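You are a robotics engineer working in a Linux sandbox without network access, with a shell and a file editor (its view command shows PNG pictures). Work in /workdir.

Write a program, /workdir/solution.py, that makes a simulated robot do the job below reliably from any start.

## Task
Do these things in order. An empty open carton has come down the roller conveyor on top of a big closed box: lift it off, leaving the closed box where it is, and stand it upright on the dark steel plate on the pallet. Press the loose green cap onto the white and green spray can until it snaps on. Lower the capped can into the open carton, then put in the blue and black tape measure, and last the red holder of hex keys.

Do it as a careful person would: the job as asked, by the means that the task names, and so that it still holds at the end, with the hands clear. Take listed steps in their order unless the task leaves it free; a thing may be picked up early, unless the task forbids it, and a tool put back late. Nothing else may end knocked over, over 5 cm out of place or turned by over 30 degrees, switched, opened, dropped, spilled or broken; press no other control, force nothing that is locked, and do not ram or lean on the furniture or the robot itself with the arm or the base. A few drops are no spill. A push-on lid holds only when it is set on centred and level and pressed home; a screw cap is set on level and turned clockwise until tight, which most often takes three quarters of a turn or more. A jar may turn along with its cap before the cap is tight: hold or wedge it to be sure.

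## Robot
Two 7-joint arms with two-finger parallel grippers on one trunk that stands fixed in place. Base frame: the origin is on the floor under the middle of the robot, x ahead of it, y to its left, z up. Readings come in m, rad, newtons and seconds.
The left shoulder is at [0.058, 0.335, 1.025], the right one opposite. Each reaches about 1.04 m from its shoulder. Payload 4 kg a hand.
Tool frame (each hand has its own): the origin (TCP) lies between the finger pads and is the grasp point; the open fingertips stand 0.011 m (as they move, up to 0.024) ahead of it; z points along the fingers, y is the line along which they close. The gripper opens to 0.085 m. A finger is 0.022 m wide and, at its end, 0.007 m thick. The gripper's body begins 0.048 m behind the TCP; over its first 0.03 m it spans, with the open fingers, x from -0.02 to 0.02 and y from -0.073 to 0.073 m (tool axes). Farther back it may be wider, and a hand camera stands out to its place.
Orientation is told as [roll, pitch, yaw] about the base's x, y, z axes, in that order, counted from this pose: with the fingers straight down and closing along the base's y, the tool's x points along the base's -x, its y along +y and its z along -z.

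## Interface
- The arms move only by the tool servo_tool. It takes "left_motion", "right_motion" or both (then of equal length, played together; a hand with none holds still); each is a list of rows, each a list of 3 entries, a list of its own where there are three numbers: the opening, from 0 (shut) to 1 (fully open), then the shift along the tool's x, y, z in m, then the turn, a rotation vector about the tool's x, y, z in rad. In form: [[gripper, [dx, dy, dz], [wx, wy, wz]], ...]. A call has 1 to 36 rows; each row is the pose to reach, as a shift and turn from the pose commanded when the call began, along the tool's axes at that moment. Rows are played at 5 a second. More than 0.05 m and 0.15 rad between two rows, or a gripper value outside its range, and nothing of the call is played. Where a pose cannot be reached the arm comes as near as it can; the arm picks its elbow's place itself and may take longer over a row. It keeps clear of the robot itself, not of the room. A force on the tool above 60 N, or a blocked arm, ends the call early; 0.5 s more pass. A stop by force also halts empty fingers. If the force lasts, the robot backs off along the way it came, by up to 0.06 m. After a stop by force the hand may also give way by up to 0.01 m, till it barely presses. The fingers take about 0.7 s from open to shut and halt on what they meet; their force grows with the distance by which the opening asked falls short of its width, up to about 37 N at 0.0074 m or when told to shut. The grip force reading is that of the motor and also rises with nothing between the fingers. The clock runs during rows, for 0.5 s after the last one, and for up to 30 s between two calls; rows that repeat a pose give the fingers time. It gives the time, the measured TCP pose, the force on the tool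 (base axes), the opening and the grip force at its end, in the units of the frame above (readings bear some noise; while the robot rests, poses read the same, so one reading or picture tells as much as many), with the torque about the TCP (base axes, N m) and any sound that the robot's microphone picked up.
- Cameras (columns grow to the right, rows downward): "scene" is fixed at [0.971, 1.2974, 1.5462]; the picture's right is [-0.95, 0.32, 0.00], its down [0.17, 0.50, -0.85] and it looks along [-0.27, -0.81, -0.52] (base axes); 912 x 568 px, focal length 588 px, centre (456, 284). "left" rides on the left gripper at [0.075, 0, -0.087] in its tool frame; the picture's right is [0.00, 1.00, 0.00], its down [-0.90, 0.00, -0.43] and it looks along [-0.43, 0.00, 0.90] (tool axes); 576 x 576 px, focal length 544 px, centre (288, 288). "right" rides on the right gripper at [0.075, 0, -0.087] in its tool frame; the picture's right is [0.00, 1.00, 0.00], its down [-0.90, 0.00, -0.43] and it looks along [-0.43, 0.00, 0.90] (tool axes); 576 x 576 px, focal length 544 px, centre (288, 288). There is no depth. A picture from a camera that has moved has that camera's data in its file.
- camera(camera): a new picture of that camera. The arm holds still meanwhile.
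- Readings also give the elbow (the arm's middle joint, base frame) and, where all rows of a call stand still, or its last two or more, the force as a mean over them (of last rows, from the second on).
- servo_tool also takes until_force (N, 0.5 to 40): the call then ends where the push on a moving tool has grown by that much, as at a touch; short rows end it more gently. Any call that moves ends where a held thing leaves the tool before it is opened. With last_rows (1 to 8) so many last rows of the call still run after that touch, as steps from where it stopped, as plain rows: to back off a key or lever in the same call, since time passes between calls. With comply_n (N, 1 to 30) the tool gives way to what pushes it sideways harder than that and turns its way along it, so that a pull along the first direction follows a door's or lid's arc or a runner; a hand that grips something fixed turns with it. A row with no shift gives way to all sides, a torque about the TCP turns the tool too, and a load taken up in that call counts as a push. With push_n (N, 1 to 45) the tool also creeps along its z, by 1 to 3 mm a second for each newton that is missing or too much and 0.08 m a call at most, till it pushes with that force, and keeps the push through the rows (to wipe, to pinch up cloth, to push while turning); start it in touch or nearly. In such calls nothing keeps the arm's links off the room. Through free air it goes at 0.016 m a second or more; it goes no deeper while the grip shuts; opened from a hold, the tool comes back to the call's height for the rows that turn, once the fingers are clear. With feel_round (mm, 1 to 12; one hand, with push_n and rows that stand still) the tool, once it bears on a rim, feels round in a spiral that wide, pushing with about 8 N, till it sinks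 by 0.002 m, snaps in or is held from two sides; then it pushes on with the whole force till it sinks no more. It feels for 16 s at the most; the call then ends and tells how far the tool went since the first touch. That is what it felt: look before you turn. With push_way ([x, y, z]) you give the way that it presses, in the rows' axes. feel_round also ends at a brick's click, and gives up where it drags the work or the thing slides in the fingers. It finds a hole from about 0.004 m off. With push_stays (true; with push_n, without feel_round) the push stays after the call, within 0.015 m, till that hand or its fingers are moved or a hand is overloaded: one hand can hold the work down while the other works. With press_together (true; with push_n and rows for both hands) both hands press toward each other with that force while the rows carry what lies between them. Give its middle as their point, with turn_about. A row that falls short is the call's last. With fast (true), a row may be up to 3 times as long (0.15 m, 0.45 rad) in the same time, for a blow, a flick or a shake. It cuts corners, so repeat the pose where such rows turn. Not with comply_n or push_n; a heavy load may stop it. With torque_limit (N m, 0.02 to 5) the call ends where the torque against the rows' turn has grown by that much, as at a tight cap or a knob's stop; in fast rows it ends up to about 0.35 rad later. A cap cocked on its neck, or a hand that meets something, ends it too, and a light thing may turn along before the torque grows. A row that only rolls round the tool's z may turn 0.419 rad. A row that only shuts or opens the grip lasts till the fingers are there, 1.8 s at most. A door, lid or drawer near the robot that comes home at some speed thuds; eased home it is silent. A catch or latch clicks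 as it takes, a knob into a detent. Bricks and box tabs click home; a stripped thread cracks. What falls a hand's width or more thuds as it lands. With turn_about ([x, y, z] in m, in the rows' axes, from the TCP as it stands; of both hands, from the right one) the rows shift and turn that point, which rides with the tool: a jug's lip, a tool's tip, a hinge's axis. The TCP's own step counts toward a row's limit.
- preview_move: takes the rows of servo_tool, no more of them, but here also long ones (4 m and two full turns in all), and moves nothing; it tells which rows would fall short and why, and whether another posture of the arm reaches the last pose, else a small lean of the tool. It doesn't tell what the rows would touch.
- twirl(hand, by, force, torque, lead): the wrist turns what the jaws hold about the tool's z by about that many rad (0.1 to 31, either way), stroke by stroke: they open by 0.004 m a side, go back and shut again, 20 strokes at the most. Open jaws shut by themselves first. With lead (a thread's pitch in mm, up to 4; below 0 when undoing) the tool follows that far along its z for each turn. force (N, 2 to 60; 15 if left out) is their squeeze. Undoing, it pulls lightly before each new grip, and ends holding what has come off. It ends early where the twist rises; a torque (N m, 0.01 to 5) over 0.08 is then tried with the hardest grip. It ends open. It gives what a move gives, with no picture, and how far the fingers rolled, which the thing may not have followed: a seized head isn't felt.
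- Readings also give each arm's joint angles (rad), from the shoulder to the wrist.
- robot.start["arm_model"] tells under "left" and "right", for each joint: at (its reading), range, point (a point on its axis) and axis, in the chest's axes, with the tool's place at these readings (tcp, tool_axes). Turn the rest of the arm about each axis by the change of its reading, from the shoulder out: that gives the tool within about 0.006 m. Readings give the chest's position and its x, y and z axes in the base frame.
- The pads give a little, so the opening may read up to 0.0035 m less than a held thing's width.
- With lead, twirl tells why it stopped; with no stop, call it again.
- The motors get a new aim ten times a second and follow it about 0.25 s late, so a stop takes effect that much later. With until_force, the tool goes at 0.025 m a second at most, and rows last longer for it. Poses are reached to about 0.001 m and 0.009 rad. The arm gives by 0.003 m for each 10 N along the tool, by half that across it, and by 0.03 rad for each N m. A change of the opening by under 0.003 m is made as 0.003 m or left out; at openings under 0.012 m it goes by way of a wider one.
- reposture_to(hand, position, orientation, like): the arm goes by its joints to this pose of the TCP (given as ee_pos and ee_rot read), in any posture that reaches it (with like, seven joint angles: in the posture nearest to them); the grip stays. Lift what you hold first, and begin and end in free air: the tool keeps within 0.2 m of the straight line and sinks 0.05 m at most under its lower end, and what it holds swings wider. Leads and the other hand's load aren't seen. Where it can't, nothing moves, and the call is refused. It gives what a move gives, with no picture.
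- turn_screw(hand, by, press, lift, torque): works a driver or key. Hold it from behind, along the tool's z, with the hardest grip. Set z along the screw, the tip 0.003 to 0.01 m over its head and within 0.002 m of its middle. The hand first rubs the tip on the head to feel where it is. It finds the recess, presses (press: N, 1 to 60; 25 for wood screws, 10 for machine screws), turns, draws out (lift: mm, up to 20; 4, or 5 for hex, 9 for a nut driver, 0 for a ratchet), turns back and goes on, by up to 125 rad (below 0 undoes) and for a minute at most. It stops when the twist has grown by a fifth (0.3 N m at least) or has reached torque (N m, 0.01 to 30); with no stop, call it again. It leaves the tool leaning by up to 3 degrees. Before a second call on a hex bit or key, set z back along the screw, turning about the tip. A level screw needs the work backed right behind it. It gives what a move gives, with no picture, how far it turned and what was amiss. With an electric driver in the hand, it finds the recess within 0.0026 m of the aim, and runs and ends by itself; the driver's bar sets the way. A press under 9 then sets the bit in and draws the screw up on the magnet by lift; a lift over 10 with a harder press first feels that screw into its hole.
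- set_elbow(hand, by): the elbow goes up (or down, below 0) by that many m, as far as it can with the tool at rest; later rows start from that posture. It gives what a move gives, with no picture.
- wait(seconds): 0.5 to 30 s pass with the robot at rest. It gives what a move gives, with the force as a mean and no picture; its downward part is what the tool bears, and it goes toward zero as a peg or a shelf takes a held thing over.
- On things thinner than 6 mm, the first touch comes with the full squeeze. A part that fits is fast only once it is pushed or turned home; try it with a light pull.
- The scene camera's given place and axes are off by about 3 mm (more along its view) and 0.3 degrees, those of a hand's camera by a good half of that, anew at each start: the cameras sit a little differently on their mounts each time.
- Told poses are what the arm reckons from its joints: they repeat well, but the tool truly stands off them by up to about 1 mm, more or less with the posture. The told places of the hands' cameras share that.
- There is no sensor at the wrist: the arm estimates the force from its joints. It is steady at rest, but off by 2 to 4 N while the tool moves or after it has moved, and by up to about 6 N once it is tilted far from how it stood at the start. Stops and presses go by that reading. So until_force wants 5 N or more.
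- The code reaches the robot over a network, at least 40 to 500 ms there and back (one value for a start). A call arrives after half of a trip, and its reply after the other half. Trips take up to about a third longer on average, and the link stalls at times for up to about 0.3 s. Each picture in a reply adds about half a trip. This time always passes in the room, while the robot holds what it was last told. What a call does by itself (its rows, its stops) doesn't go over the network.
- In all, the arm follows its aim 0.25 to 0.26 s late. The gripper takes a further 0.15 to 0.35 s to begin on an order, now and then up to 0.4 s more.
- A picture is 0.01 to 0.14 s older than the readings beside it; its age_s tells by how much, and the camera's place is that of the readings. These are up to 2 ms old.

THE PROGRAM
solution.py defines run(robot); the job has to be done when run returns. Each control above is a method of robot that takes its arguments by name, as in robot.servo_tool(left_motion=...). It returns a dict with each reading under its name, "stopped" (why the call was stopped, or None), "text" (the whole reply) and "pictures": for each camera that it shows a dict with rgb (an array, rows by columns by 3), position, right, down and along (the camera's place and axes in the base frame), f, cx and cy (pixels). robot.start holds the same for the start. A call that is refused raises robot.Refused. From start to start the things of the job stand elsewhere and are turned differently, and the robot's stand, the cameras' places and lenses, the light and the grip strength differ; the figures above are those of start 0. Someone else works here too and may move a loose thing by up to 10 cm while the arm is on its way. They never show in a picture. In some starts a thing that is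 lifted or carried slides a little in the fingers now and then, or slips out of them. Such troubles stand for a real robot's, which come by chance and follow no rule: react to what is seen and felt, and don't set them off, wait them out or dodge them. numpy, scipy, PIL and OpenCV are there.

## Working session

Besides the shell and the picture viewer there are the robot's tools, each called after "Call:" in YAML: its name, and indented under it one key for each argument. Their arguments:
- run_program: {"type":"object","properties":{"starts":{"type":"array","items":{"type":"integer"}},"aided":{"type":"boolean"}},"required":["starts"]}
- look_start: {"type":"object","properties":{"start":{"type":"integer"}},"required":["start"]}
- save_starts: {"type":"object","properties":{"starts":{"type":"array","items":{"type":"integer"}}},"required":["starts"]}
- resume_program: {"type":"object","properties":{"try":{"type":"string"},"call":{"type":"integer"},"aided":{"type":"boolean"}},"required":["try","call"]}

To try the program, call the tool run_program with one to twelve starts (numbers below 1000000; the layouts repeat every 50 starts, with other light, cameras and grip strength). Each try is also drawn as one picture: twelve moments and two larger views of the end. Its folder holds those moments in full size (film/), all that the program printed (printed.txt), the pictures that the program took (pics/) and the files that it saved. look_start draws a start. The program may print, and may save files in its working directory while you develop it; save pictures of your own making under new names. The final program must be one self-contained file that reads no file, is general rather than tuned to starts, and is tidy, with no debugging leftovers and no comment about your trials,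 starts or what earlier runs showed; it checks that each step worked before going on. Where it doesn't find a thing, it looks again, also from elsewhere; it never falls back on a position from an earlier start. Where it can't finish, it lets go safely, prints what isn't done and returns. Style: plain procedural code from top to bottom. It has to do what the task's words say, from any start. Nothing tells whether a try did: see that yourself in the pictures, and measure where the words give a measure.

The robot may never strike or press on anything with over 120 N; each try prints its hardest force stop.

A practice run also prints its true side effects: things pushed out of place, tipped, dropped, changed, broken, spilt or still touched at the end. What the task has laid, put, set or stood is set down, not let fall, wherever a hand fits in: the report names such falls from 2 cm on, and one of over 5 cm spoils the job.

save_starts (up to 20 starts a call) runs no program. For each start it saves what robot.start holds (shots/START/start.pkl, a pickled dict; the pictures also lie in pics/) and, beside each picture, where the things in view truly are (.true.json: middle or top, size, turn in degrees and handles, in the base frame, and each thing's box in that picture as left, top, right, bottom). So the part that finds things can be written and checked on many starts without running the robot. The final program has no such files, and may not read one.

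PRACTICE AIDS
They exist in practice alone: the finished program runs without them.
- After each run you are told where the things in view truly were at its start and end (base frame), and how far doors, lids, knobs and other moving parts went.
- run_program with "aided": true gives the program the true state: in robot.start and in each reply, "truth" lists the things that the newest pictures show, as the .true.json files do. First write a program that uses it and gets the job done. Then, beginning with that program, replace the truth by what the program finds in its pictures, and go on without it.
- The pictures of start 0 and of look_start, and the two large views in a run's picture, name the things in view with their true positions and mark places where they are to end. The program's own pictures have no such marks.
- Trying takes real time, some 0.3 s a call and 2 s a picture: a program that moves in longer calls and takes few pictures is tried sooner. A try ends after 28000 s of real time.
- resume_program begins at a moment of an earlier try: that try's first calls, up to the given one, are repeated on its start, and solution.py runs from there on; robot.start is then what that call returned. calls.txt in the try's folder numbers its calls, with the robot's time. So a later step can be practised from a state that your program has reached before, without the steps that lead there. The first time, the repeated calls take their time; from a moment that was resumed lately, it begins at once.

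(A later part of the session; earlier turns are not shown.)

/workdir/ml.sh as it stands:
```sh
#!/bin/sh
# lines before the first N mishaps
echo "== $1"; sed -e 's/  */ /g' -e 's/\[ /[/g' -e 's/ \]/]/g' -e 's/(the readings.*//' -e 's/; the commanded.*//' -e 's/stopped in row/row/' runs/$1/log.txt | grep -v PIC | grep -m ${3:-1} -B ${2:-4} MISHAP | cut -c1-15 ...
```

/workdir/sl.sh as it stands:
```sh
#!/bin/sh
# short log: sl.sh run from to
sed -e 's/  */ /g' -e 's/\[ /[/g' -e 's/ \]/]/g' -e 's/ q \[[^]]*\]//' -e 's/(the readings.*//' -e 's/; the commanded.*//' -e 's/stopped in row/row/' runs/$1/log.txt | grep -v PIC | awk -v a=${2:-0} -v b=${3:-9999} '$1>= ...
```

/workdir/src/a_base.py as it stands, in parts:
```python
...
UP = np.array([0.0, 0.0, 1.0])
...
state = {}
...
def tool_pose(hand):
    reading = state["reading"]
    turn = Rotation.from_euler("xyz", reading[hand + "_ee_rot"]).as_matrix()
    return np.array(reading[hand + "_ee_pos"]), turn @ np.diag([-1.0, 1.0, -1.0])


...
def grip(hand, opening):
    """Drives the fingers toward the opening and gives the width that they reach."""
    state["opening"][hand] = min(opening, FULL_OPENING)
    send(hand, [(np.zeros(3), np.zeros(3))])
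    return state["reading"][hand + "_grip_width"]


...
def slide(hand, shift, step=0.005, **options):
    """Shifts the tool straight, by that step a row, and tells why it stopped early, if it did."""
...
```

Call:
run_program:
  starts: [16,32,34,40,44,49,3,5,6,7,9,10]
  aided: true

```text
start 16: the program ran to its end; ended at 326 s after 151 calls; force stops 0; side effects: none; picture: runs/018_start16/film.png
truly, at the start (base frame, m): open cardboard box middle [0.264, 0.94, 0.93], turned -90.0 degrees; steel plate top [1.04, -0.25, 0.728], turned -90.0 degrees; chain lube can middle [0.626, -0.04, 0.809], turned -1.0 degrees; tape measure middle [0.812, 0.053, 0.761], turned -30.0 degrees; hex key set middle [0.802, 0.162, 0.742], turned 72.0 degrees; cardboard box middle [0.267, 0.942, 0.695], turned -90.0 degrees
truly, at the end (base frame, m): open cardboard box middle [0.644, -0.466, 0.818], turned 89.0 degrees; steel plate top [1.04, -0.25, 0.728], turned -90.0 degrees; chain lube can middle [0.582, -0.407, 0.815], turned -30.0 degrees; tape measure middle [0.665, -0.466, 0.767], turned -91.0 degrees; hex key set middle [0.627, -0.533, 0.748], turned 0.0 degrees; cardboard box middle [0.267, 0.942, 0.695], turned -90.0 degrees; lid middle [0.582, -0.407, 0.887], turned -135.0 degrees
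All done.

start 32: the program ran to its end; ended at 433 s after 188 calls; force stops 0; side effects: none; picture: runs/018_start32/film.png
truly, at the start (base frame, m): open cardboard box middle [0.314, 0.89, 0.93], turned -90.0 degrees; steel plate top [1.09, -0.3, 0.728], turned -90.0 degrees; chain lube can middle [0.636, -0.194, 0.809], turned -93.0 degrees; tape measure middle [0.919, 0.093, 0.761], turned -149.0 degrees; hex key set middle [0.808, 0.136, 0.742], turned 69.0 degrees; cardboard box middle [0.317, 0.892, 0.695], turned -90.0 degrees
truly, at the end (base frame, m): open cardboard box middle [0.691, -0.526, 0.818], turned 89.0 degrees; steel plate top [1.09, -0.3, 0.728], turned -90.0 degrees; chain lube can middle [0.632, -0.455, 0.815], turned -108.0 degrees; tape measure middle [0.705, -0.542, 0.767], turned 134.0 degrees; hex key set middle [0.644, -0.591, 0.748], turned 0.0 degrees; cardboard box middle [0.317, 0.892, 0.695], turned -90.0 degrees; lid middle [0.632, -0.455, 0.887], turned -136.0 degrees
the carton is nowhere to be seen
The right arm stopped in row 8 (right hand): the held thing left the tool; the commanded pose is now the measured one
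All done.

start 34: the program ran to its end; ended at 219 s after 112 calls; force stops 0; side effects: none; picture: runs/018_start34/film.png
truly, at the start (base frame, m): open cardboard box middle [0.364, 0.74, 0.93], turned -90.0 degrees; steel plate top [1.14, -0.45, 0.728], turned -90.0 degrees; chain lube can middle [0.86, -0.14, 0.809], turned 101.0 degrees; tape measure middle [0.81, -0.231, 0.761], turned 158.0 degrees; hex key set middle [0.958, -0.015, 0.742], turned -99.0 degrees; cardboard box middle [0.367, 0.742, 0.695], turned -90.0 degrees
truly, at the end (base frame, m): open cardboard box middle [0.755, -0.519, 0.818], turned 90.0 degrees; steel plate top [1.14, -0.45, 0.728], turned -90.0 degrees; hex key set middle [0.958, -0.015, 0.742], turned -99.0 degrees; cardboard box middle [0.367, 0.742, 0.695], turned -90.0 degrees; lid middle [0.696, -0.447, 0.887], turned -123.0 degrees
the keys is out of reach
the keys is out of reach
the keys is out of reach
the keys is out of reach
Not done: packing the hex keys

start 40: the program ran to its end; ended at 311 s after 133 calls; force stops 0; side effects: none; picture: runs/018_start40/film.png
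truly, at the start (base frame, m): open cardboard box middle [0.364, 0.99, 0.93], turned -90.0 degrees; steel plate top [1.14, -0.2, 0.728], turned -90.0 degrees; chain lube can middle [0.835, 0.113, 0.809], turned -69.0 degrees; tape measure middle [0.815, 0.264, 0.761], turned -149.0 degrees; hex key set middle [0.791, -0.113, 0.742], turned -38.0 degrees; cardboard box middle [0.367, 0.992, 0.695], turned -90.0 degrees
truly, at the end (base frame, m): open cardboard box middle [0.752, -0.441, 0.818], turned 89.0 degrees; steel plate top [1.14, -0.2, 0.728], turned -90.0 degrees; chain lube can middle [0.794, -0.527, 0.815], turned -144.0 degrees; tape measure middle [0.747, -0.441, 0.767], turned 179.0 degrees; hex key set middle [0.794, -0.358, 0.748], turned 45.0 degrees; cardboard box middle [0.367, 0.992, 0.695], turned -90.0 degrees; lid middle [0.794, -0.527, 0.887], turned -180.0 degrees
All done.

start 44: the program ran to its end; ended at 184 s after 82 calls; force stops 0; side effects: lube/cap is still touched; lube was dropped, not set down; chain lube can was let fall 6 cm into its place; picture: runs/018_start44/film.png
truly, at the start (base frame, m): open cardboard box middle [0.922, 0.478, 0.93], turned -135.0 degrees; chain lube can middle [0.639, -0.525, 0.809], turned -118.0 degrees; tape measure middle [0.793, -0.47, 0.761], turned 129.0 degrees; hex key set middle [0.706, -0.348, 0.742], turned 64.0 degrees; cardboard box middle [0.926, 0.477, 0.695], turned -135.0 degrees
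truly, at the end (base frame, m): open cardboard box middle [0.29, -0.823, 0.818], turned 90.0 degrees; steel plate top [0.63, -0.912, 0.728], turned -135.0 degrees; chain lube can middle [0.564, -0.479, 0.761], turned -121.0 degrees; tape measure middle [0.793, -0.47, 0.761], turned 129.0 degrees; hex key set middle [0.706, -0.348, 0.742], turned 64.0 degrees; cardboard box middle [0.926, 0.477, 0.695], turned -135.0 degrees; lid middle [0.566, -0.502, 1.202], turned -163.0 degrees
The right arm stopped in row 2 (right hand): the held thing left the tool; the commanded pose is now the measured one
the cap did not snap on
the cap did not snap on
the cap did not snap on
the can is no longer where it was
Not done: capping the can, packing the can, packing the tape measure, packing the hex keys

start 49: the program ran to its end; ended at 341 s after 136 calls; force stops 0; side effects: none; picture: runs/018_start49/film.png
truly, at the start (base frame, m): open cardboard box middle [0.922, 0.478, 0.93], turned -135.0 degrees; steel plate top [0.63, -0.912, 0.728], turned -135.0 degrees; chain lube can middle [0.448, -0.423, 0.809], turned 6.0 degrees; tape measure middle [0.771, -0.479, 0.761], turned -95.0 degrees; hex key set middle [0.633, -0.662, 0.742], turned -131.0 degrees; cardboard box middle [0.926, 0.477, 0.695], turned -135.0 degrees
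truly, at the end (base frame, m): open cardboard box middle [0.288, -0.83, 0.818], turned 89.0 degrees; steel plate top [0.63, -0.912, 0.728], turned -135.0 degrees; chain lube can middle [0.266, -0.732, 0.815], turned -69.0 degrees; tape measure middle [0.309, -0.817, 0.767], turned -90.0 degrees; hex key set middle [0.253, -0.891, 0.748], turned 179.0 degrees; cardboard box middle [0.926, 0.477, 0.695], turned -135.0 degrees; lid middle [0.266, -0.732, 0.887], turned 121.0 degrees
All done.

start 3: the program ran to its end; ended at 176 s after 81 calls; force stops 0; side effects: lube/cap is still touched; picture: runs/018_start3/film.png
truly, at the start (base frame, m): open cardboard box middle [0.887, 0.443, 0.93], turned -135.0 degrees; steel plate top [0.594, -0.947, 0.728], turned -135.0 degrees; chain lube can middle [0.518, -0.609, 0.809], turned 93.0 degrees; tape measure middle [0.798, -0.507, 0.761], turned -172.0 degrees; hex key set middle [0.696, -0.624, 0.742], turned 148.0 degrees; cardboard box middle [0.89, 0.442, 0.695], turned -135.0 degrees
truly, at the end (base frame, m): open cardboard box middle [0.291, -0.829, 0.818], turned 99.0 degrees; steel plate top [0.594, -0.947, 0.728], turned -135.0 degrees; chain lube can middle [0.521, -0.61, 0.809], turned 93.0 degrees; tape measure middle [0.798, -0.507, 0.761], turned -172.0 degrees; hex key set middle [0.696, -0.624, 0.742], turned 148.0 degrees; cardboard box middle [0.89, 0.442, 0.695], turned -135.0 degrees; lid middle [0.524, -0.612, 0.882], turned -165.0 degrees
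the cap did not snap on
the cap did not snap on
the cap did not snap on
the cap did not snap on
Not done: capping the can, packing the can, packing the tape measure, packing the hex keys

start 5: the program ran to its end; ended at 319 s after 133 calls; force stops 0; side effects: none; picture: runs/018_start5/film.png
truly, at the start (base frame, m): open cardboard box middle [0.887, 0.443, 0.93], turned -135.0 degrees; steel plate top [0.594, -0.947, 0.728], turned -135.0 degrees; chain lube can middle [0.305, -0.561, 0.809], turned 46.0 degrees; tape measure middle [0.519, -0.437, 0.761], turned -92.0 degrees; hex key set middle [0.422, -0.589, 0.742], turned 57.0 degrees; cardboard box middle [0.89, 0.442, 0.695], turned -135.0 degrees
truly, at the end (base frame, m): open cardboard box middle [0.288, -0.865, 0.818], turned 79.0 degrees; steel plate top [0.594, -0.947, 0.728], turned -135.0 degrees; chain lube can middle [0.281, -0.767, 0.815], turned -10.0 degrees; tape measure middle [0.223, -0.914, 0.767], turned -146.0 degrees; hex key set middle [0.308, -0.866, 0.748], turned 79.0 degrees; cardboard box middle [0.89, 0.442, 0.695], turned -135.0 degrees; lid middle [0.281, -0.767, 0.887], turned 125.0 degrees
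The right arm stopped in row 10 (right hand): the held thing left the tool; the commanded pose is now the measured one
All done.

start 6: the program ran to its end; ended at 305 s after 125 calls; force stops 0; side effects: none; picture: runs/018_start6/film.png
truly, at the start (base frame, m): open cardboard box middle [0.922, 0.478, 0.93], turned -135.0 degrees; steel plate top [0.63, -0.912, 0.728], turned -135.0 degrees; chain lube can middle [0.528, -0.37, 0.809], turned 62.0 degrees; tape measure middle [0.657, -0.528, 0.761], turned 171.0 degrees; hex key set middle [0.466, -0.552, 0.742], turned -125.0 degrees; cardboard box middle [0.926, 0.477, 0.695], turned -135.0 degrees
truly, at the end (base frame, m): open cardboard box middle [0.298, -0.845, 0.818], turned 79.0 degrees; steel plate top [0.63, -0.912, 0.728], turned -135.0 degrees; chain lube can middle [0.289, -0.745, 0.815], turned -38.0 degrees; tape measure middle [0.32, -0.839, 0.767], turned 79.0 degrees; hex key set middle [0.255, -0.901, 0.748], turned 169.0 degrees; cardboard box middle [0.926, 0.477, 0.695], turned -135.0 degrees; lid middle [0.289, -0.745, 0.887], turned 112.0 degrees
the tape is no longer where it was
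All done.

start 7: the program ran to its end; ended at 343 s after 167 calls; force stops 0; side effects: none; picture: runs/018_start7/film.png
truly, at the start (base frame, m): open cardboard box middle [0.922, 0.478, 0.93], turned -135.0 degrees; steel plate top [0.63, -0.912, 0.728], turned -135.0 degrees; chain lube can middle [0.379, -0.428, 0.809], turned 177.0 degrees; tape measure middle [0.752, -0.476, 0.761], turned -11.0 degrees; hex key set middle [0.702, -0.331, 0.742], turned -88.0 degrees; cardboard box middle [0.926, 0.477, 0.695], turned -135.0 degrees
truly, at the end (base frame, m): open cardboard box middle [0.286, -0.824, 0.818], turned 89.0 degrees; steel plate top [0.63, -0.912, 0.728], turned -135.0 degrees; chain lube can middle [0.264, -0.727, 0.815], turned 102.0 degrees; tape measure middle [0.309, -0.812, 0.767], turned -91.0 degrees; hex key set middle [0.253, -0.886, 0.752], turned -1.0 degrees; cardboard box middle [0.926, 0.477, 0.695], turned -135.0 degrees; lid middle [0.264, -0.727, 0.887], turned 121.0 degrees
The right arm stopped in row 8 (right hand): the held thing left the tool; the commanded pose is now the measured one
the tape left the hand
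the keys is no longer where it was
The right arm stopped in row 5 (right hand): the held thing left the tool; the commanded pose is now the measured one
All done.

start 9: the program ran to its end; ended at 282 s after 124 calls; force stops 0; side effects: none; picture: runs/018_start9/film.png
truly, at the start (base frame, m): open cardboard box middle [0.922, 0.407, 0.93], turned -135.0 degrees; steel plate top [0.629, -0.983, 0.728], turned -135.0 degrees; chain lube can middle [0.477, -0.469, 0.809], turned -93.0 degrees; tape measure middle [0.68, -0.383, 0.761], turned 59.0 degrees; hex key set middle [0.633, -0.623, 0.742], turned -4.0 degrees; cardboard box middle [0.926, 0.407, 0.695], turned -135.0 degrees
truly, at the end (base frame, m): open cardboard box middle [0.34, -0.8, 0.818], turned 130.0 degrees; steel plate top [0.629, -0.983, 0.728], turned -135.0 degrees; chain lube can middle [0.297, -0.713, 0.815], turned -127.0 degrees; tape measure middle [0.337, -0.827, 0.767], turned -140.0 degrees; hex key set middle [0.433, -0.845, 0.748], turned -5.0 degrees; cardboard box middle [0.926, 0.407, 0.695], turned -135.0 degrees; lid middle [0.297, -0.713, 0.887], turned 176.0 degrees
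the capped can is no longer where it was
All done.

start 10: the program ran to its end; ended at 271 s after 116 calls; force stops 0; side effects: none; picture: runs/018_start10/film.png
truly, at the start (base frame, m): open cardboard box middle [0.922, 0.478, 0.93], turned -135.0 degrees; steel plate top [0.63, -0.912, 0.728], turned -135.0 degrees; chain lube can middle [0.533, -0.411, 0.809], turned 10.0 degrees; tape measure middle [0.71, -0.526, 0.761], turned 167.0 degrees; hex key set middle [0.659, -0.353, 0.742], turned -135.0 degrees; cardboard box middle [0.926, 0.477, 0.695], turned -135.0 degrees
truly, at the end (base frame, m): open cardboard box middle [0.287, -0.823, 0.818], turned 89.0 degrees; steel plate top [0.63, -0.912, 0.728], turned -135.0 degrees; chain lube can middle [0.264, -0.73, 0.815], turned -65.0 degrees; tape measure middle [0.312, -0.821, 0.767], turned 89.0 degrees; hex key set middle [0.252, -0.888, 0.748], turned 179.0 degrees; cardboard box middle [0.926, 0.477, 0.695], turned -135.0 degrees; lid middle [0.264, -0.73, 0.887], turned 121.0 degrees
All done.
```

```bash
cd /workdir && ./sl.sh 018_start44 105 185 120 | head -60
```

```text
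 109.3 #41 servo r 17 [0.572 -0.263 0.981] w0.0853/0 F [2. 0. 0.] 
 109.3 refit cap 0.71 [0.575 -0.264 0.731 0.] err [1.8 -1.5 2.6] yaw -0 tilt 0
 111.7 #43 servo r 4 [0.575 -0.264 0.834] w0.0853/0 F [1. 1. 2.] 
 111.7 refit cap 0.74 [0.574 -0.263 0.728 0.] err [0.7 -1.5 0.4] yaw -0 tilt 0
 114.1 #45 servo r 1 [0.574 -0.262 0.832] w0.0853/0 F [2. 1. 0.] 
 117.9 #46 servo r 15 [0.573 -0.264 0.758] w0.0853/0 F [2. 1. -0.] 
 119.3 #47 servo r 1 [0.573 -0.264 0.758] w0.0637/4 F [2. 1. 0.] 
 120.7 #48 servo r 3 [0.573 -0.264 0.802] w0.0637/4 F [-1. 0. 0.] 
 122.7 #49 servo r 6 [0.574 -0.262 0.973] w0.0637/3 F [0. 0. -1.] 
 125.0 #50 servo r 8 [0.601 -0.516 0.999] w0.0637/3 F [1. 2. -2.] 
 125.0 refit cap 0.77 [0.602 -0.518 0.971 0.] err [0. -2.6 3.2] yaw -0 tilt 0
 125.0 refit can 0.56 [0.64 -0.527 0.728 0.] err [0.7 -2. 0.4] yaw -0 tilt 0
 127.5 #52 servo r 3 [0.64 -0.525 0.937] w0.0637/3 F [-0. 0. -1.] 
 129.9 #53 servo r 8 [0.638 -0.525 0.898] w0.0648/6 F [2. 0. 1.] 
 131.3 #54 servo r 1 [0.638 -0.525 0.898] w0.0648/27 F [2. 0. 1.] 
 137.7 #55 servo r 36 [0.641 -0.526 0.876] w0.0648/26 F [2. 3. 3.] row 28 (right hand): the force on the tool changed by
 137.7 MISHAP the cap did not snap on
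 139.2 #56 servo r 4 [0.641 -0.526 0.972] w0.0648/26 F [0. 1. -0.] 
 140.4 #57 servo r 2 [0.6 -0.517 1.] w0.0648/27 F [1. 2. -0.] 
 140.4 refit cap 0.75 [0.597 -0.517 0.977 0.] err [-2.4 -0.8 -5.3] yaw -0 tilt 1
 140.4 refit can 0.58 [0.641 -0.527 0.728 0.] err [0.5 -2.3 0.4] yaw -0 tilt 0
 143.1 #59 servo r 4 [0.644 -0.527 0.931] w0.0648/26 F [0. 2. 0.] 
 145.5 #60 servo r 8 [0.643 -0.527 0.894] w0.0648/26 F [2. -0. 2.] 
 146.5 #61 servo r 1 [0.643 -0.527 0.894] w0.0648/26 F [2. -0. 2.] 
 152.2 #62 servo r 36 [0.644 -0.527 0.877] w0.0648/26 F [1. 0. 5.] row 25 (right hand): the force on the tool changed by
 152.2 MISHAP the cap did not snap on
 153.8 #63 servo r 4 [0.643 -0.527 0.97] w0.0648/26 F [3. 0. -2.] 
 155.0 #64 servo r 2 [0.6 -0.517 1.] w0.0648/26 F [1. 1. -2.] 
 155.0 refit cap 0.76 [0.597 -0.517 0.978 0.] err [-2.7 -0.9 -4.2] yaw -0 tilt 1
 155.0 refit can 0.59 [0.641 -0.528 0.728 0.] err [0.6 -2.6 0.4] yaw -0 tilt 0
 157.7 #66 servo r 4 [0.644 -0.527 0.931] w0.0648/26 F [0. 1. -0.] 
 160.0 #67 servo r 8 [0.643 -0.528 0.892] w0.0648/26 F [2. 0. -1.] 
 161.0 #68 servo r 1 [0.643 -0.528 0.893] w0.0648/27 F [2. 0. -1.] 
 166.4 #69 servo r 36 [0.643 -0.527 0.876] w0.0648/27 F [0. 1. 2.] row 23 (right hand): the force on the tool changed by
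 166.4 MISHAP the cap did not snap on
 168.0 #70 servo r 4 [0.644 -0.528 0.972] w0.0648/26 F [3. 0. -2.] 
 169.2 #71 servo r 2 [0.6 -0.517 1.] w0.0648/27 F [0. 2. -1.] 
 169.2 refit cap 0.70 [0.597 -0.517 0.978 0.] err [-2.3 -1.6 -4.9] yaw -0 tilt 1
 169.2 refit can 0.12 [0.618 -0.52 0.728 0.] err [54.2 -41.3 1.4] yaw -0 tilt 90
 172.0 #73 servo r 5 [0.569 -0.503 1.198] w0.0648/26 F [2. 1. -0.] 
 172.0 detect can 0.15 [0.606 -0.512 0.728 0.] err [42.4 -33.2 1.4] yaw -0 tilt 90
 175.2 #75 servo r 6 [0.601 -0.517 1.001] w0.0648/27 F [2. 0. 1.] 
 175.2 refit cap 0.71 [0.598 -0.517 0.979 0.] err [-1.8 -2.1 -2.9] yaw -0 tilt 0
 175.2 refit can 0.13 [0.62 -0.521 0.728 0.] err [55.9 -42.1 1.4] yaw -0 tilt 90
 178.0 #77 servo r 5 [0.57 -0.504 1.197] w0.0648/26 F [3. -0. -2.] 
 178.0 detect can 0.15 [0.606 -0.512 0.728 0.] err [41.8 -32.9 1.4] yaw -0 tilt 90
 181.0 #79 servo r 6 [0.601 -0.517 1.002] w0.0648/27 F [2. 3. 0.] 
 181.0 refit cap 0.73 [0.598 -0.517 0.98 0.] err [-1.8 -2. -3.8] yaw -0 tilt 0
 181.0 refit can 0.13 [0.62 -0.521 0.728 0.] err [55.6 -42.1 1.4] yaw -0 tilt 90
 183.9 #81 servo r 5 [0.569 -0.504 1.197] w0.0648/27 F [2. 0. -2.] 
 183.9 detect can 0.17 [0.606 -0.513 0.728 0.] err [42. -33.5 1.4] yaw -0 tilt 90
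 183.9 MISHAP the can is no longer where it was
```

```bash
cd /workdir && ./ml.sh 018_start3 9 1;  ./sl.sh 018_start3 | grep -E "refit|MISHAP" | tail -9; for r in 32 5 7; do ./sl.sh 018_start$r 0 999 135 | grep -B3 -A6 -E "MISHAP.*left the" | grep -v "detect" ; echo; done
```

```text
== 018_start3
 120.3 #53 servo r 3 [0.538 -0.298 0.804] w0.0635/6 F [-2. 1. -3.] q [-0.1 0.7 -0.2 1.7 0.2 0.7 -0.3] 
 122.3 #54 servo r 6 [0.537 -0.297 0.973] w0.0635/5 F [-0. 1. -2.] q [-0.1 0.5 -0.3 1.5 0.1 1.2 -0.2] 
 124.7 #55 servo r 9 [0.481 -0.589 1.] w0.0635/5 F [-1. 3. -2.] q [-0.6 0.5 -0.1 1.4 0. 1.3 -0.] 
 124.7 refit cap 0.77 [0.482 -0.591 0.972 0.] err [-0.3 -0.9 1.7] yaw -0 tilt 0
 124.7 refit can 0.56 [0.519 -0.61 0.729 0.] err [0.8 -1.2 1.2] yaw 0 tilt 0
 126.8 #57 servo r 3 [0.519 -0.608 0.938] w0.0635/6 F [0. 1. -1.] q [-0.6 0.6 -0.1 1.3 0.1 1.2 -0.] 
 129.5 #58 servo r 8 [0.518 -0.609 0.9] w0.0661/14 F [-2. 1. 0.] q [-0.6 0.7 -0.1 1.4 0.1 1.1 -0.] 
 130.5 #59 servo r 1 [0.518 -0.609 0.9] w0.0661/25 F [-2. 1. 0.] q [-0.6 0.7 -0.1 1.4 0.1 1.1 -0.] 
 137.0 #60 servo r 36 [0.52 -0.61 0.875] w0.0661/25 F [-1. 2. -0.] q [-0.6 0.7 -0.1 1.4 0.1 1. -0.] row 29 (right hand): the force on the tool changed
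 137.0 MISHAP the cap did not snap on
 139.5 refit cap 0.68 [0.478 -0.588 0.978 0.] err [-2.9 -0.4 -6.8] yaw -0 tilt 0
 139.5 refit can 0.55 [0.519 -0.61 0.729 0.] err [0.1 -1.3 1.2] yaw 0 tilt 0
 149.9 MISHAP the cap did not snap on
 152.4 refit cap 0.75 [0.48 -0.588 0.981 0.] err [-1.4 -0.2 -4.3] yaw -0 tilt 1
 152.4 refit can 0.55 [0.52 -0.61 0.729 0.] err [0.5 -1.3 1.2] yaw 0 tilt 0
 162.8 MISHAP the cap did not snap on
 165.2 refit cap 0.71 [0.479 -0.588 0.978 0.] err [-2.8 0.8 -5.6] yaw -0 tilt 1
 165.2 refit can 0.56 [0.521 -0.611 0.729 0.] err [1.1 -1.2 1.2] yaw 0 tilt 0
 175.7 MISHAP the cap did not snap on
 378.6 #164 servo r 3 [0.569 -0.03 0.798] w0.0360/24 F [1. -1. -2.] 
 380.8 #165 servo r 6 [0.568 -0.031 0.968] w0.0360/24 F [1. 1. -1.] 
 383.3 #166 servo r 21 [0.66 -0.224 0.968] w0.0128/2 F [0. 2. 2.] thud row 8 (right hand): the held thing left the tool
 383.3 MISHAP The right arm row 8 (right hand): the held thing left the tool
 384.4 #167 servo r 1 [0.66 -0.224 0.969] w0.0000/18 F [-0. 2. 2.] 
 386.3 #168 servo r 6 [0.553 -0.04 1.108] w0.0000/18 F [-1. -1. 1.] 
 386.3 hold keys turn 0 tilt 0 worth 0.60
 390.6 #170 servo r 1 [0.553 -0.04 1.109] w0.0700/0 F [-1. -1. 0.] 
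 393.3 #171 servo r 5 [0.653 -0.183 0.976] w0.0700/0 F [-1. -1. 3.] 

 213.2 #89 servo r 3 [0.517 -0.437 0.818] w0.0319/41 F [1. 0. -3.] 
 215.5 #90 servo r 6 [0.518 -0.436 0.986] w0.0319/41 F [-1. 0. -4.] 
 218.5 #91 servo r 18 [0.453 -0.715 0.987] w0.0000/25 F [1. 2. 0.] thud row 10 (right hand): the held thing left the tool
 218.5 MISHAP The right arm row 10 (right hand): the held thing left the tool
 220.9 #92 servo r 8 [0.557 -0.446 1.129] w0.0000/25 F [-0. 1. -1.] 
 224.6 #94 repos r 0 [0.411 -0.632 1.172] w0.0000/26 F [0. 1. -1.] 
 224.6 hold tape turn 180 tilt 45 worth 0.30
 228.3 #96 servo r 1 [0.411 -0.631 1.172] w0.0664/0 F [0. 1. -1.] 

 180.9 #89 servo r 3 [0.753 -0.475 0.815] w0.0320/35 F [-0. 0. -3.] 
 182.9 #90 servo r 6 [0.753 -0.474 0.986] w0.0320/36 F [-1. 1. -2.] 
 185.2 #91 servo r 22 [0.628 -0.66 0.986] w0.0088/2 F [1. -0. 0.] thud row 8 (right hand): the held thing left the tool
 185.2 MISHAP The right arm row 8 (right hand): the held thing left the tool
 189.1 #92 servo r 15 [0.262 -0.841 0.986] w0.0000/26 F [0. 1. 0.] 
 196.9 #93 servo r 36 [0.262 -0.84 0.808] w0.0000/25 F [1. 0. 1.] 
 198.3 #94 servo r 4 [0.262 -0.839 0.788] w0.0000/25 F [-0. 0. 1.] 
 201.8 #95 servo r 15 [0.262 -0.84 0.759] w0.0000/25 F [-0. 2. 3.] 
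 201.8 MISHAP the tape left the hand
 204.0 #96 servo r 8 [0.262 -0.841 0.975] w0.0000/25 F [-1. 1. -0.] 
 207.9 #97 servo r 15 [0.698 -0.463 1.126] w0.0000/25 F [-0. 0. 1.] 
 211.1 #99 repos r 0 [0.411 -0.632 1.17] w0.0000/26 F [0. 0. -0.] 
 213.7 #101 repos r 0 [0.549 -0.334 1.176] w0.0000/25 F [-1. -1. 0.] 
 218.2 #103 repos r 0 [0.143 -0.818 1.176] w0.0000/25 F [0. 0. 1.] 
--
 294.0 #143 servo r 1 [0.632 -0.31 0.755] w0.0360/35 F [1. 1. 1.] 
 295.1 #144 servo r 3 [0.631 -0.31 0.8] w0.0360/35 F [-1. 1. -2.] 
 296.7 #145 servo r 6 [0.631 -0.31 0.929] w0.0027/2 F [0. 0. 0.] thud row 5 (right hand): the held thing left the tool
 296.7 MISHAP The right arm row 5 (right hand): the held thing left the tool
 297.7 #146 servo r 2 [0.631 -0.309 0.969] w0.0000/27 F [-1. 1. -1.] 
 300.9 #147 servo r 13 [0.615 -0.311 1.111] w0.0000/26 F [-1. 1. -0.] 
 300.9 hold keys turn 180 tilt 0 worth 0.95
 304.8 #149 servo r 1 [0.615 -0.311 1.11] w0.0704/0 F [-1. 1. -0.] 
 307.9 #150 servo r 13 [0.613 -0.302 0.976] w0.0704/0 F [-1. 0. 2.] 
```

```bash
cd /workdir && for r in 16 32 34 40 49 5 6 7 9 10; do echo "s$r $(./sl.sh 018_start$r | grep 'hold cap' | tail -1 | cut -d' ' -f4-)"; ./sl.sh 018_start$r 0 999 100| grep -B5 -m1 "snap" | sed -e '4d' | cut -d' ' -f3-; done; ./ml.sh 018_start44 6 1; ./sl.sh 018_start44 0 110 | grep -A12 MISHAP
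```

```text
s16 capped can turn 30 tilt 0 worth 1.00
refit cap 0.75 [0.582 -0.07 0.973 0.] err [2.8 -1. 0.9] yaw -0 tilt 1
refit can 0.58 [0.63 -0.041 0.728 0.] err [3.6 -0.8 -0.1] yaw 0 tilt 0
#55 servo r 4 [0.629 -0.039 0.936] w0.0640/4 F [1. 1. 0.] 
#57 servo r 1 [0.628 -0.039 0.901] w0.0659/26 F [2. 1. -1.] 
#58 servo r 36 [0.631 -0.038 0.873] w0.0659/27 F [1. -0. -4.] snap row 31 (right hand): the f
s32 capped can turn 15 tilt 8 worth 0.79
refit cap 0.71 [0.58 -0.211 0.968 0.] err [-1.3 -0.9 -1.6] yaw -0 tilt 0
refit can 0.61 [0.634 -0.195 0.725 0.] err [-2. -0.6 -3.4] yaw -0 tilt 0
#78 servo r 4 [0.634 -0.195 0.933] w0.0636/5 F [-0. 0. 2.] 
#80 servo r 1 [0.634 -0.195 0.896] w0.0660/24 F [1. 1. 0.] 
#81 servo r 36 [0.636 -0.194 0.874] w0.0660/25 F [1. -0. 3.] snap row 27 (right hand): the fo
s34 capped can turn 15 tilt 30 worth 0.91
refit cap 0.69 [0.761 -0.163 0.959 0.] err [-0.6 0.6 -1.] yaw -0 tilt 0
refit can 0.58 [0.862 -0.138 0.723 0.] err [2.1 1.6 -4.9] yaw 0 tilt 0
#63 servo r 5 [0.864 -0.14 0.933] w0.0636/4 F [1. 1. -2.] 
#65 servo r 1 [0.864 -0.139 0.894] w0.0651/29 F [1. -1. -1.] 
#66 servo r 36 [0.866 -0.139 0.887] w0.0648/29 F [1. -1. -0.] snap row 23 (right hand): the f
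s40 capped can turn 30 tilt 45 worth 0.92
refit cap 0.61 [0.719 0.044 0.932 0.] err [1.1 -2.4 -5.8] yaw -0 tilt 0
refit can 0.42 [0.838 0.114 0.726 0.] err [3.3 0.6 -1.6] yaw 0 tilt 0
#55 servo r 6 [0.835 0.115 0.95] w0.0641/3 F [0. 1. 0.] 
#57 servo r 1 [0.836 0.112 0.912] w0.0661/28 F [0. 2. 2.] 
#58 servo r 36 [0.839 0.115 0.896] w0.0661/28 F [-2. 0. 3.] snap row 31 (right hand): the for
s49 capped can turn 345 tilt 0 worth 0.99
refit cap 0.65 [0.403 -0.414 0.973 0.] err [-1.2 -0.6 2.1] yaw -0 tilt 1
refit can 0.58 [0.447 -0.424 0.732 0.] err [-0.5 -0.8 4.3] yaw -0 tilt 0
#57 servo r 3 [0.45 -0.422 0.944] w0.0634/5 F [-1. -1. 1.] 
#59 servo r 1 [0.448 -0.423 0.906] w0.0652/37 F [-1. 2. 2.] 
#60 servo r 36 [0.447 -0.423 0.892] w0.0652/37 F [-2. 1. 2.] snap row 18 (right hand): the fo
s5 capped can turn 315 tilt 0 worth 0.93
refit cap 0.70 [0.273 -0.53 0.969 0.] err [-1.9 -1. -0.1] yaw 0 tilt 1
refit can 0.57 [0.303 -0.562 0.727 0.] err [-1.7 -0.6 -0.9] yaw -0 tilt 0
#56 servo r 3 [0.305 -0.56 0.935] w0.0636/5 F [-0. 0. -0.] 
#58 servo r 1 [0.305 -0.56 0.899] w0.0661/39 F [1. 1. -1.] 
#59 servo r 36 [0.305 -0.56 0.887] w0.0661/40 F [1. 2. 0.] snap row 16 (right hand): the forc
s6 capped can turn 0 tilt 0 worth 0.98
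refit cap 0.67 [0.485 -0.373 0.971 0.] err [0.4 -1.6 0.4] yaw -0 tilt 0
refit can 0.59 [0.527 -0.371 0.727 0.] err [-0.7 -1.3 -1.1] yaw -0 tilt 0
#55 servo r 3 [0.526 -0.369 0.934] w0.0635/4 F [-1. 0. 0.] 
#57 servo r 1 [0.526 -0.369 0.896] w0.0653/25 F [-1. 1. -0.] 
#58 servo r 36 [0.527 -0.37 0.878] w0.0647/24 F [-2. 1. -4.] snap row 22 (right hand): the fo
s7 capped can turn 345 tilt 0 worth 0.94
refit cap 0.68 [0.339 -0.416 0.97 0.] err [-0.5 2.3 -1.] yaw -0 tilt 0
refit can 0.55 [0.379 -0.427 0.726 0.] err [0.4 0.8 -2.4] yaw 0 tilt 0
#56 servo r 3 [0.38 -0.43 0.933] w0.0636/4 F [-0. 1. 1.] 
#58 servo r 1 [0.379 -0.429 0.896] w0.0653/34 F [-0. 1. 1.] 
#59 servo r 36 [0.379 -0.429 0.884] w0.0653/34 F [-1. 1. 2.] snap row 15 (right hand): the fo
s9 capped can turn 345 tilt 0 worth 1.00
refit cap 0.64 [0.436 -0.451 0.969 0.] err [0.2 1.6 -1.4] yaw -0 tilt 0
refit can 0.58 [0.479 -0.467 0.728 0.] err [2.2 2. 0.3] yaw -0 tilt 0
#55 servo r 3 [0.481 -0.47 0.94] w0.0640/5 F [-2. -0. -1.] 
#57 servo r 1 [0.48 -0.47 0.902] w0.0659/22 F [-1. -1. 1.] 
#58 servo r 36 [0.482 -0.47 0.873] w0.0659/21 F [0. -1. 2.] snap row 29 (right hand): the for
s10 capped can turn 345 tilt 0 worth 0.98
refit cap 0.69 [0.494 -0.399 0.967 0.] err [-0.2 0.6 -3.3] yaw -0 tilt 0
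refit can 0.56 [0.532 -0.41 0.724 0.] err [-0.8 0.6 -4.4] yaw -0 tilt 0
#54 servo r 3 [0.532 -0.41 0.931] w0.0629/6 F [0. 0. 1.] 
#56 servo r 1 [0.533 -0.411 0.895] w0.0653/40 F [0. -1. 0.] 
#57 servo r 36 [0.533 -0.41 0.883] w0.0653/39 F [0. 1. 2.] snap row 18 (right hand): the forc
== 018_start44
 81.3 #31 servo l 1 [0.42 -0. 1.1] w0.0599/0 F [-1. 0. 0.] q [-0. 0.3 -0.6 1.6 -0.3 1.1 1.1] 
 83.0 #32 servo l 4 [0.42 0.051 1.186] w0.0599/0 F [-1. 0. 0.] q [-0.1 0.2 -0.6 1.4 -0.4 1.4 1.2] 
 87.6 #33 servo l 19 [0.387 0.661 1.202] w0.0599/0 F [-0. 1. 2.] q [-0.7 0.3 0.2 1. -0.1 1.7 0.1] 
 87.6 STEP stand_carton
 95.8 #34 servo r 35 [0.168 -0.823 0.986] w0.0127/28 F [2. 2. -1.] q [-1.2 0.3 0.2 1.8 0.1 0.7 -0.3] 
 97.0 #35 servo r 2 [0.169 -0.824 0.938] w0.0000/22 F [1. 1. -0.] q [-1.2 0.4 0.2 1.9 0. 0.6 -0.3] row 2 (right hand): the held thing left the tool
 97.0 MISHAP The right arm row 2 (right hand): the held thing left the tool
 97.0 MISHAP The right arm row 2 (right hand): the held thing left the tool
 99.0 #36 servo r 1 [0.169 -0.824 0.938] w0.0853/0 F [1. 1. 0.] 
 100.1 #37 servo r 2 [0.17 -0.824 0.98] w0.0853/0 F [1. 2. -1.] 
 102.3 #38 servo r 7 [0.286 -0.824 1.252] w0.0853/0 F [2. 3. -1.] 
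 102.3 detect carton 0.51 [0.29 -0.825 0.744 1.558] err [-0.3 -2.2 15.9] yaw -1 tilt 0
 102.3 STEP cap_can
 102.3 hold cap turn 15 tilt 0 worth 1.00
 104.4 #40 servo r 1 [0.286 -0.824 1.251] w0.0853/0 F [2. 3. -0.] 
 109.3 #41 servo r 17 [0.572 -0.263 0.981] w0.0853/0 F [2. 0. 0.] 
 109.3 refit cap 0.71 [0.575 -0.264 0.731 0.] err [1.8 -1.5 2.6] yaw -0 tilt 0
```

```bash
cd /workdir; cat > x1.py <<'E'

def run(robot):
    state.update(robot=robot, reading=robot.start, opening={"left": 0.06, "right": 0}, held=None)
    def show(t):
        r = state["reading"]; T={x['name']:x for x in robot.camera(camera="right").get('truth',[])}
        print(t, np.round(tool_pose("right")[0], 4), np.round(r["right_contact_force"]), r.get("heard"), (r["stopped"] or "")[:50], [(np.round(T[k]['centre'],4),T[k].get('tilt')) for k in ('lid','chain lube can') if k in T])
    show("start")
    grip("right", 0.085); p=tool_pose("right")[0]
    slide("right", np.array([0,0,0.95-p[2]]), step=0.015); show("up")
    grip("right", 0.03)
    slide("right", -0.04*UP, step=0.002, until_force=5); show("touch")
    for f in (12,16,20,24,28,32,36,40):
        slide("right", -0.036*UP, step=0.001, until_force=f); show(f)
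        if state["reading"].get("heard"): break
    slide("right", 0.05*UP, step=0.015); show("up")
E
cat src/a_base.py src/b_see.py src/c_plan.py src/d_job.py x1.py > solution.py
```

```text
(no output)
```

Call:
resume_program:
  try: "runs/018_start3"
  call: 60
  aided: true

```text
start 3: the program ran to its end; ended at 150 s after 11 calls; force stops 0; side effects: none; picture: runs/019_start3/film.png
truly, at the start (base frame, m): open cardboard box middle [0.887, 0.443, 0.93], turned -135.0 degrees; steel plate top [0.594, -0.947, 0.728], turned -135.0 degrees; chain lube can middle [0.518, -0.609, 0.809], turned 93.0 degrees; tape measure middle [0.798, -0.507, 0.761], turned -172.0 degrees; hex key set middle [0.696, -0.624, 0.742], turned 148.0 degrees; cardboard box middle [0.89, 0.442, 0.695], turned -135.0 degrees
truly, at the end (base frame, m): open cardboard box middle [0.291, -0.829, 0.818], turned 99.0 degrees; steel plate top [0.594, -0.947, 0.728], turned -135.0 degrees; chain lube can middle [0.519, -0.609, 0.809], turned 93.0 degrees; tape measure middle [0.798, -0.507, 0.761], turned -172.0 degrees; hex key set middle [0.696, -0.624, 0.742], turned 148.0 degrees; cardboard box middle [0.89, 0.442, 0.695], turned -135.0 degrees; lid middle [0.519, -0.609, 0.881], turned -165.0 degrees
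start [ 0.5205 -0.6104  0.8754] [-1.  2. -0.] None stopped in row 29 (right hand): the force on the t [(array([ 0.519, -0.609,  0.882]), 0), (array([ 0.519, -0.609,  0.809]), 0)]
up [ 0.5203 -0.61    0.9478] [-3.  1. -1.] None  [(array([ 0.519, -0.609,  0.882]), 0), (array([ 0.519, -0.609,  0.809]), 0)]
touch [ 0.5207 -0.6104  0.9285] [-1.  1. -1.] None stopped in row 13 (right hand): the force on the t [(array([ 0.519, -0.609,  0.882]), 0), (array([ 0.519, -0.609,  0.809]), 0)]
12 [ 0.5211 -0.6106  0.9276] [-1.  1. -1.] snap stopped in row 11 (right hand): the force on the t [(array([ 0.519, -0.609,  0.881]), 0), (array([ 0.519, -0.609,  0.809]), 0)]
up [ 0.5213 -0.6106  0.9778] [ 1.  1. -2.] None  [(array([ 0.519, -0.609,  0.881]), 0), (array([ 0.519, -0.609,  0.809]), 0)]
```

Call:
resume_program:
  try: "runs/018_start44"
  call: 55
  aided: true

```text
start 44: the program ran to its end; ended at 194 s after 25 calls; force stops 0; side effects: none; picture: runs/020_start44/film.png
truly, at the start (base frame, m): open cardboard box middle [0.922, 0.478, 0.93], turned -135.0 degrees; chain lube can middle [0.639, -0.525, 0.809], turned -118.0 degrees; tape measure middle [0.793, -0.47, 0.761], turned 129.0 degrees; hex key set middle [0.706, -0.348, 0.742], turned 64.0 degrees; cardboard box middle [0.926, 0.477, 0.695], turned -135.0 degrees
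truly, at the end (base frame, m): open cardboard box middle [0.29, -0.823, 0.818], turned 90.0 degrees; chain lube can middle [0.642, -0.525, 0.809], turned -119.0 degrees; tape measure middle [0.793, -0.47, 0.761], turned 129.0 degrees; hex key set middle [0.706, -0.348, 0.742], turned 64.0 degrees; cardboard box middle [0.926, 0.477, 0.695], turned -135.0 degrees; lid middle [0.642, -0.525, 0.88], turned -161.0 degrees
start [ 0.6407 -0.5258  0.8759] [2. 3. 3.] None stopped in row 28 (right hand): the force on the t [(array([ 0.64 , -0.525,  0.881]), 0), (array([ 0.64 , -0.525,  0.809]), 0)]
up [ 0.6416 -0.5258  0.9503] [2. 2. 0.] None  [(array([ 0.64 , -0.525,  0.88 ]), 0), (array([ 0.64 , -0.525,  0.809]), 0)]
touch [ 0.6413 -0.5262  0.9274] [1. 0. 1.] None stopped in row 15 (right hand): the force on the t [(array([ 0.64 , -0.525,  0.88 ]), 0), (array([ 0.64 , -0.525,  0.809]), 0)]
12 [ 0.6415 -0.5263  0.9274] [2. 1. 3.] None stopped in row 11 (right hand): the force on the t [(array([ 0.64 , -0.525,  0.88 ]), 0), (array([ 0.64 , -0.525,  0.809]), 0)]
16 [ 0.6421 -0.5263  0.9278] [1. 1. 4.] None stopped in row 14 (right hand): the force on the t [(array([ 0.641, -0.525,  0.88 ]), 0), (array([ 0.64 , -0.525,  0.809]), 0)]
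20 [ 0.6425 -0.5263  0.9278] [1. 2. 1.] None stopped in row 17 (right hand): the force on the t [(array([ 0.641, -0.525,  0.88 ]), 0), (array([ 0.641, -0.525,  0.809]), 0)]
24 [ 0.6438 -0.5265  0.9278] [1. 2. 4.] None stopped in row 19 (right hand): the force on the t [(array([ 0.642, -0.525,  0.88 ]), 0), (array([ 0.641, -0.525,  0.809]), 0)]
28 [ 0.644  -0.5265  0.9277] [-0.  1.  3.] None stopped in row 24 (right hand): the force on the t [(array([ 0.642, -0.525,  0.88 ]), 0), (array([ 0.641, -0.525,  0.809]), 0)]
32 [ 0.6445 -0.5267  0.9277] [-1.  0.  4.] None stopped in row 27 (right hand): the force on the t [(array([ 0.642, -0.525,  0.88 ]), 0), (array([ 0.641, -0.525,  0.809]), 0)]
36 [ 0.6453 -0.527   0.9277] [-0.  1.  5.] None stopped in row 30 (right hand): the force on the t [(array([ 0.643, -0.525,  0.88 ]), 0), (array([ 0.642, -0.525,  0.809]), 0)]
40 [ 0.6472 -0.5274  0.9281] [-2.  2.  6.] None stopped in row 33 (right hand): the force on the t [(array([ 0.644, -0.526,  0.881]), 1), (array([ 0.643, -0.526,  0.809]), 1)]
up [ 0.6468 -0.5277  0.9758] [1. 0. 1.] None  [(array([ 0.642, -0.525,  0.88 ]), 0), (array([ 0.642, -0.525,  0.809]), 0)]
```

```bash
cd /workdir && cat > x1.py <<'E'

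def run(robot):
    state.update(robot=robot, reading=robot.start, opening={"left": 0.06, "right": 0}, held=None)
    def show(t):
        r = state["reading"]; T={x['name']:x for x in robot.camera(camera="right").get('truth',[])}
        print(t, np.round(tool_pose("right")[0], 4), np.round(r["right_contact_force"]), r["right_grip_width"], r.get("heard"), (r["stopped"] or "")[:30], [(np.round(T[k]['centre'],4),T[k].get('tilt')) for k in ('lid','chain lube can') if k in T])
        return T
    T=show("start"); print(T['lid'],T['chain lube can'])
    def lift():
        slide("right", 0.02*UP, step=0.002); show("lift")
        slide("right", -0.03*UP, step=0.002, until_force=6); show("down")
    grip("right", 0.085); p=tool_pose("right")[0]
    slide("right", np.array([0,0,0.95-p[2]]), step=0.015); show("up")
    grip("right", 0.03)
    slide("right", -0.05*UP, step=0.0015, until_force=25); show("press")
    slide("right", 0.02*UP, step=0.015); grip("right",0.085)
    slide("right", np.array([0.6395,-0.525,0.884])-tool_pose("right")[0]); grip("right",0); show("grip")
    lift()
    slide("right", -0.03*UP, step=0.001, until_force=15); show("press")
    lift()
    grip("right",0.085)
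E
cat src/a_base.py src/b_see.py src/c_plan.py src/d_job.py x1.py > solution.py
```

```text
(no output)
```

Call:
resume_program:
  try: "runs/018_start44"
  call: 55
  aided: true

```text
start 44: the program ran to its end; ended at 179 s after 23 calls; force stops 0; side effects: none; picture: runs/021_start44/film.png
truly, at the start (base frame, m): open cardboard box middle [0.922, 0.478, 0.93], turned -135.0 degrees; chain lube can middle [0.639, -0.525, 0.809], turned -118.0 degrees; tape measure middle [0.793, -0.47, 0.761], turned 129.0 degrees; hex key set middle [0.706, -0.348, 0.742], turned 64.0 degrees; cardboard box middle [0.926, 0.477, 0.695], turned -135.0 degrees
truly, at the end (base frame, m): open cardboard box middle [0.29, -0.823, 0.818], turned 90.0 degrees; chain lube can middle [0.64, -0.525, 0.809], turned -119.0 degrees; tape measure middle [0.793, -0.47, 0.761], turned 129.0 degrees; hex key set middle [0.706, -0.348, 0.742], turned 64.0 degrees; cardboard box middle [0.926, 0.477, 0.695], turned -135.0 degrees; lid middle [0.64, -0.525, 0.88], turned -161.0 degrees
start [ 0.6407 -0.5258  0.8759] [2. 3. 3.] 0.0648 None stopped in row 28 (right hand) [(array([ 0.64 , -0.525,  0.881]), 0), (array([ 0.64 , -0.525,  0.809]), 0)]
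{'name': 'lid', 'centre': [0.64, -0.525, 0.881], 'size': [0.066, 0.066, 0.046], 'yaw': -161.0, 'tilt': 0, 'foot_top_z': [0.858, 0.904]} {'name': 'chain lube can', 'centre': [0.64, -0.525, 0.809], 'size': [0.066, 0.066, 0.162], 'yaw': -119.0, 'tilt': 0, 'foot_top_z': [0.728, 0.89]}
up [ 0.6416 -0.5258  0.9503] [2. 2. 0.] 0.0848 None  [(array([ 0.64 , -0.525,  0.88 ]), 0), (array([ 0.64 , -0.525,  0.809]), 0)]
press [ 0.6417 -0.5262  0.9274] [0. 1. 2.] 0.0297 None stopped in row 29 (right hand) [(array([ 0.64 , -0.525,  0.88 ]), 0), (array([ 0.64 , -0.525,  0.809]), 0)]
grip [ 0.6395 -0.5252  0.8839] [ 1.  1. -0.] 0.0648 None  [(array([ 0.64 , -0.525,  0.88 ]), 0), (array([ 0.64 , -0.525,  0.809]), 0)]
lift [ 0.6397 -0.525   0.904 ] [ 2. -0. -4.] 0.0648 None  [(array([ 0.64 , -0.524,  0.9  ]), 0), (array([ 0.64 , -0.525,  0.829]), 0)]
down [ 0.6398 -0.525   0.8838] [ 1.  0. -4.] 0.0648 None stopped in row 13 (right hand) [(array([ 0.641, -0.525,  0.88 ]), 0), (array([ 0.64 , -0.525,  0.809]), 0)]
press [ 0.6397 -0.5251  0.8838] [ 0.  0. -4.] 0.0648 None stopped in row 12 (right hand) [(array([ 0.641, -0.525,  0.88 ]), 0), (array([ 0.64 , -0.525,  0.809]), 0)]
lift [ 0.6405 -0.5252  0.9032] [ 1.  3. -2.] 0.0648 None  [(array([ 0.641, -0.525,  0.9  ]), 1), (array([ 0.64 , -0.525,  0.828]), 1)]
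down [ 0.6405 -0.5255  0.8841] [ 2.  1. -3.] 0.0648 None stopped in row 14 (right hand) [(array([ 0.641, -0.525,  0.881]), 1), (array([ 0.64 , -0.525,  0.809]), 0)]
```

```bash
cd /workdir && cat > x1.py <<'E'

def run(robot):
    state.update(robot=robot, reading=robot.start, opening={"left": 0.06, "right": 0}, held=None)
    def show(t):
        r = state["reading"]; T={x['name']:x for x in robot.camera(camera="right").get('truth',[])}
        print(t, np.round(tool_pose("right")[0], 4), np.round(r["right_contact_force"]), r["right_grip_width"], r.get("heard"), (r["stopped"] or "")[:20], [(*T[k]['centre'],T[k].get('tilt')) for k in ('lid','chain lube can') if k in T])
        return T
    show("start")
    for k in range(12):
        slide("right", -0.003*UP, step=0.001); show(k)
        if state["reading"].get("heard"): break
    grip("right",0.085); show("open")
    slide("right", np.array([0.6395,-0.525,0.884])-tool_pose("right")[0]); grip("right",0); show("grip")
    slide("right", 0.03*UP, step=0.003); show("lift")
    slide("right", 0.09*UP, step=0.045); show("jerk")
    slide("right", -0.15*UP, step=0.005, until_force=6); show("down")
    grip("right",0.085)
E
cat src/a_base.py src/b_see.py src/c_plan.py src/d_job.py x1.py > solution.py
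```

```text
(no output)
```

Call:
resume_program:
  try: "runs/018_start44"
  call: 54
  aided: true

```text
start 44: the program ran to its end; ended at 162 s after 25 calls; force stops 0; side effects: none; picture: runs/022_start44/film.png
truly, at the start (base frame, m): open cardboard box middle [0.922, 0.478, 0.93], turned -135.0 degrees; chain lube can middle [0.639, -0.525, 0.809], turned -118.0 degrees; tape measure middle [0.793, -0.47, 0.761], turned 129.0 degrees; hex key set middle [0.706, -0.348, 0.742], turned 64.0 degrees; cardboard box middle [0.926, 0.477, 0.695], turned -135.0 degrees
truly, at the end (base frame, m): open cardboard box middle [0.29, -0.823, 0.818], turned 90.0 degrees; chain lube can middle [0.639, -0.525, 0.809], turned -118.0 degrees; tape measure middle [0.793, -0.47, 0.761], turned 129.0 degrees; hex key set middle [0.706, -0.348, 0.742], turned 64.0 degrees; cardboard box middle [0.926, 0.477, 0.695], turned -135.0 degrees; lid middle [0.64, -0.525, 0.882], turned -161.0 degrees
start [ 0.6385 -0.5251  0.8979] [2. 0. 1.] 0.0648 None  [(0.639, -0.525, 0.89, 0), (0.639, -0.525, 0.809, 0)]
0 [ 0.6384 -0.5254  0.8953] [ 2.  3. -1.] 0.0648 None  [(0.639, -0.525, 0.887, 0), (0.639, -0.525, 0.809, 0)]
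1 [ 0.6387 -0.5252  0.8917] [3. 1. 0.] 0.0648 None  [(0.639, -0.525, 0.884, 0), (0.639, -0.525, 0.809, 0)]
2 [ 0.6386 -0.525   0.8902] [ 2. -0.  3.] 0.0648 None  [(0.639, -0.525, 0.882, 0), (0.639, -0.525, 0.809, 0)]
3 [ 0.6388 -0.525   0.89  ] [1. 0. 8.] 0.0648 None  [(0.639, -0.525, 0.882, 0), (0.639, -0.525, 0.809, 0)]
4 [ 0.639  -0.5251  0.8898] [ 2.  1. 11.] 0.0648 None  [(0.639, -0.525, 0.882, 1), (0.639, -0.525, 0.809, 0)]
5 [ 0.6391 -0.525   0.889 ] [ 1.  2. 14.] 0.0648 snap  [(0.639, -0.525, 0.881, 0), (0.639, -0.525, 0.809, 0)]
open [ 0.639  -0.5249  0.8889] [3. 1. 1.] 0.0848 None  [(0.639, -0.525, 0.881, 0), (0.639, -0.525, 0.809, 0)]
grip [ 0.6386 -0.5255  0.8758] [ 0.  0. -0.] 0.0648 pop  [(0.639, -0.525, 0.881, 0), (0.639, -0.525, 0.809, 0)]
lift [ 0.6387 -0.5257  0.9058] [ 3.  2. -1.] 0.0648 None  [(0.639, -0.525, 0.911, 0), (0.639, -0.525, 0.809, 0)]
jerk [ 0.6389 -0.526   0.9951] [ 1. -0. -2.] 0.0648 None  [(0.64, -0.526, 1.001, 0), (0.639, -0.525, 0.809, 0)]
down [ 0.6391 -0.5256  0.8764] [2. 2. 2.] 0.0648 None stopped in row 26 (r [(0.64, -0.525, 0.882, 0), (0.639, -0.525, 0.809, 0)]
```

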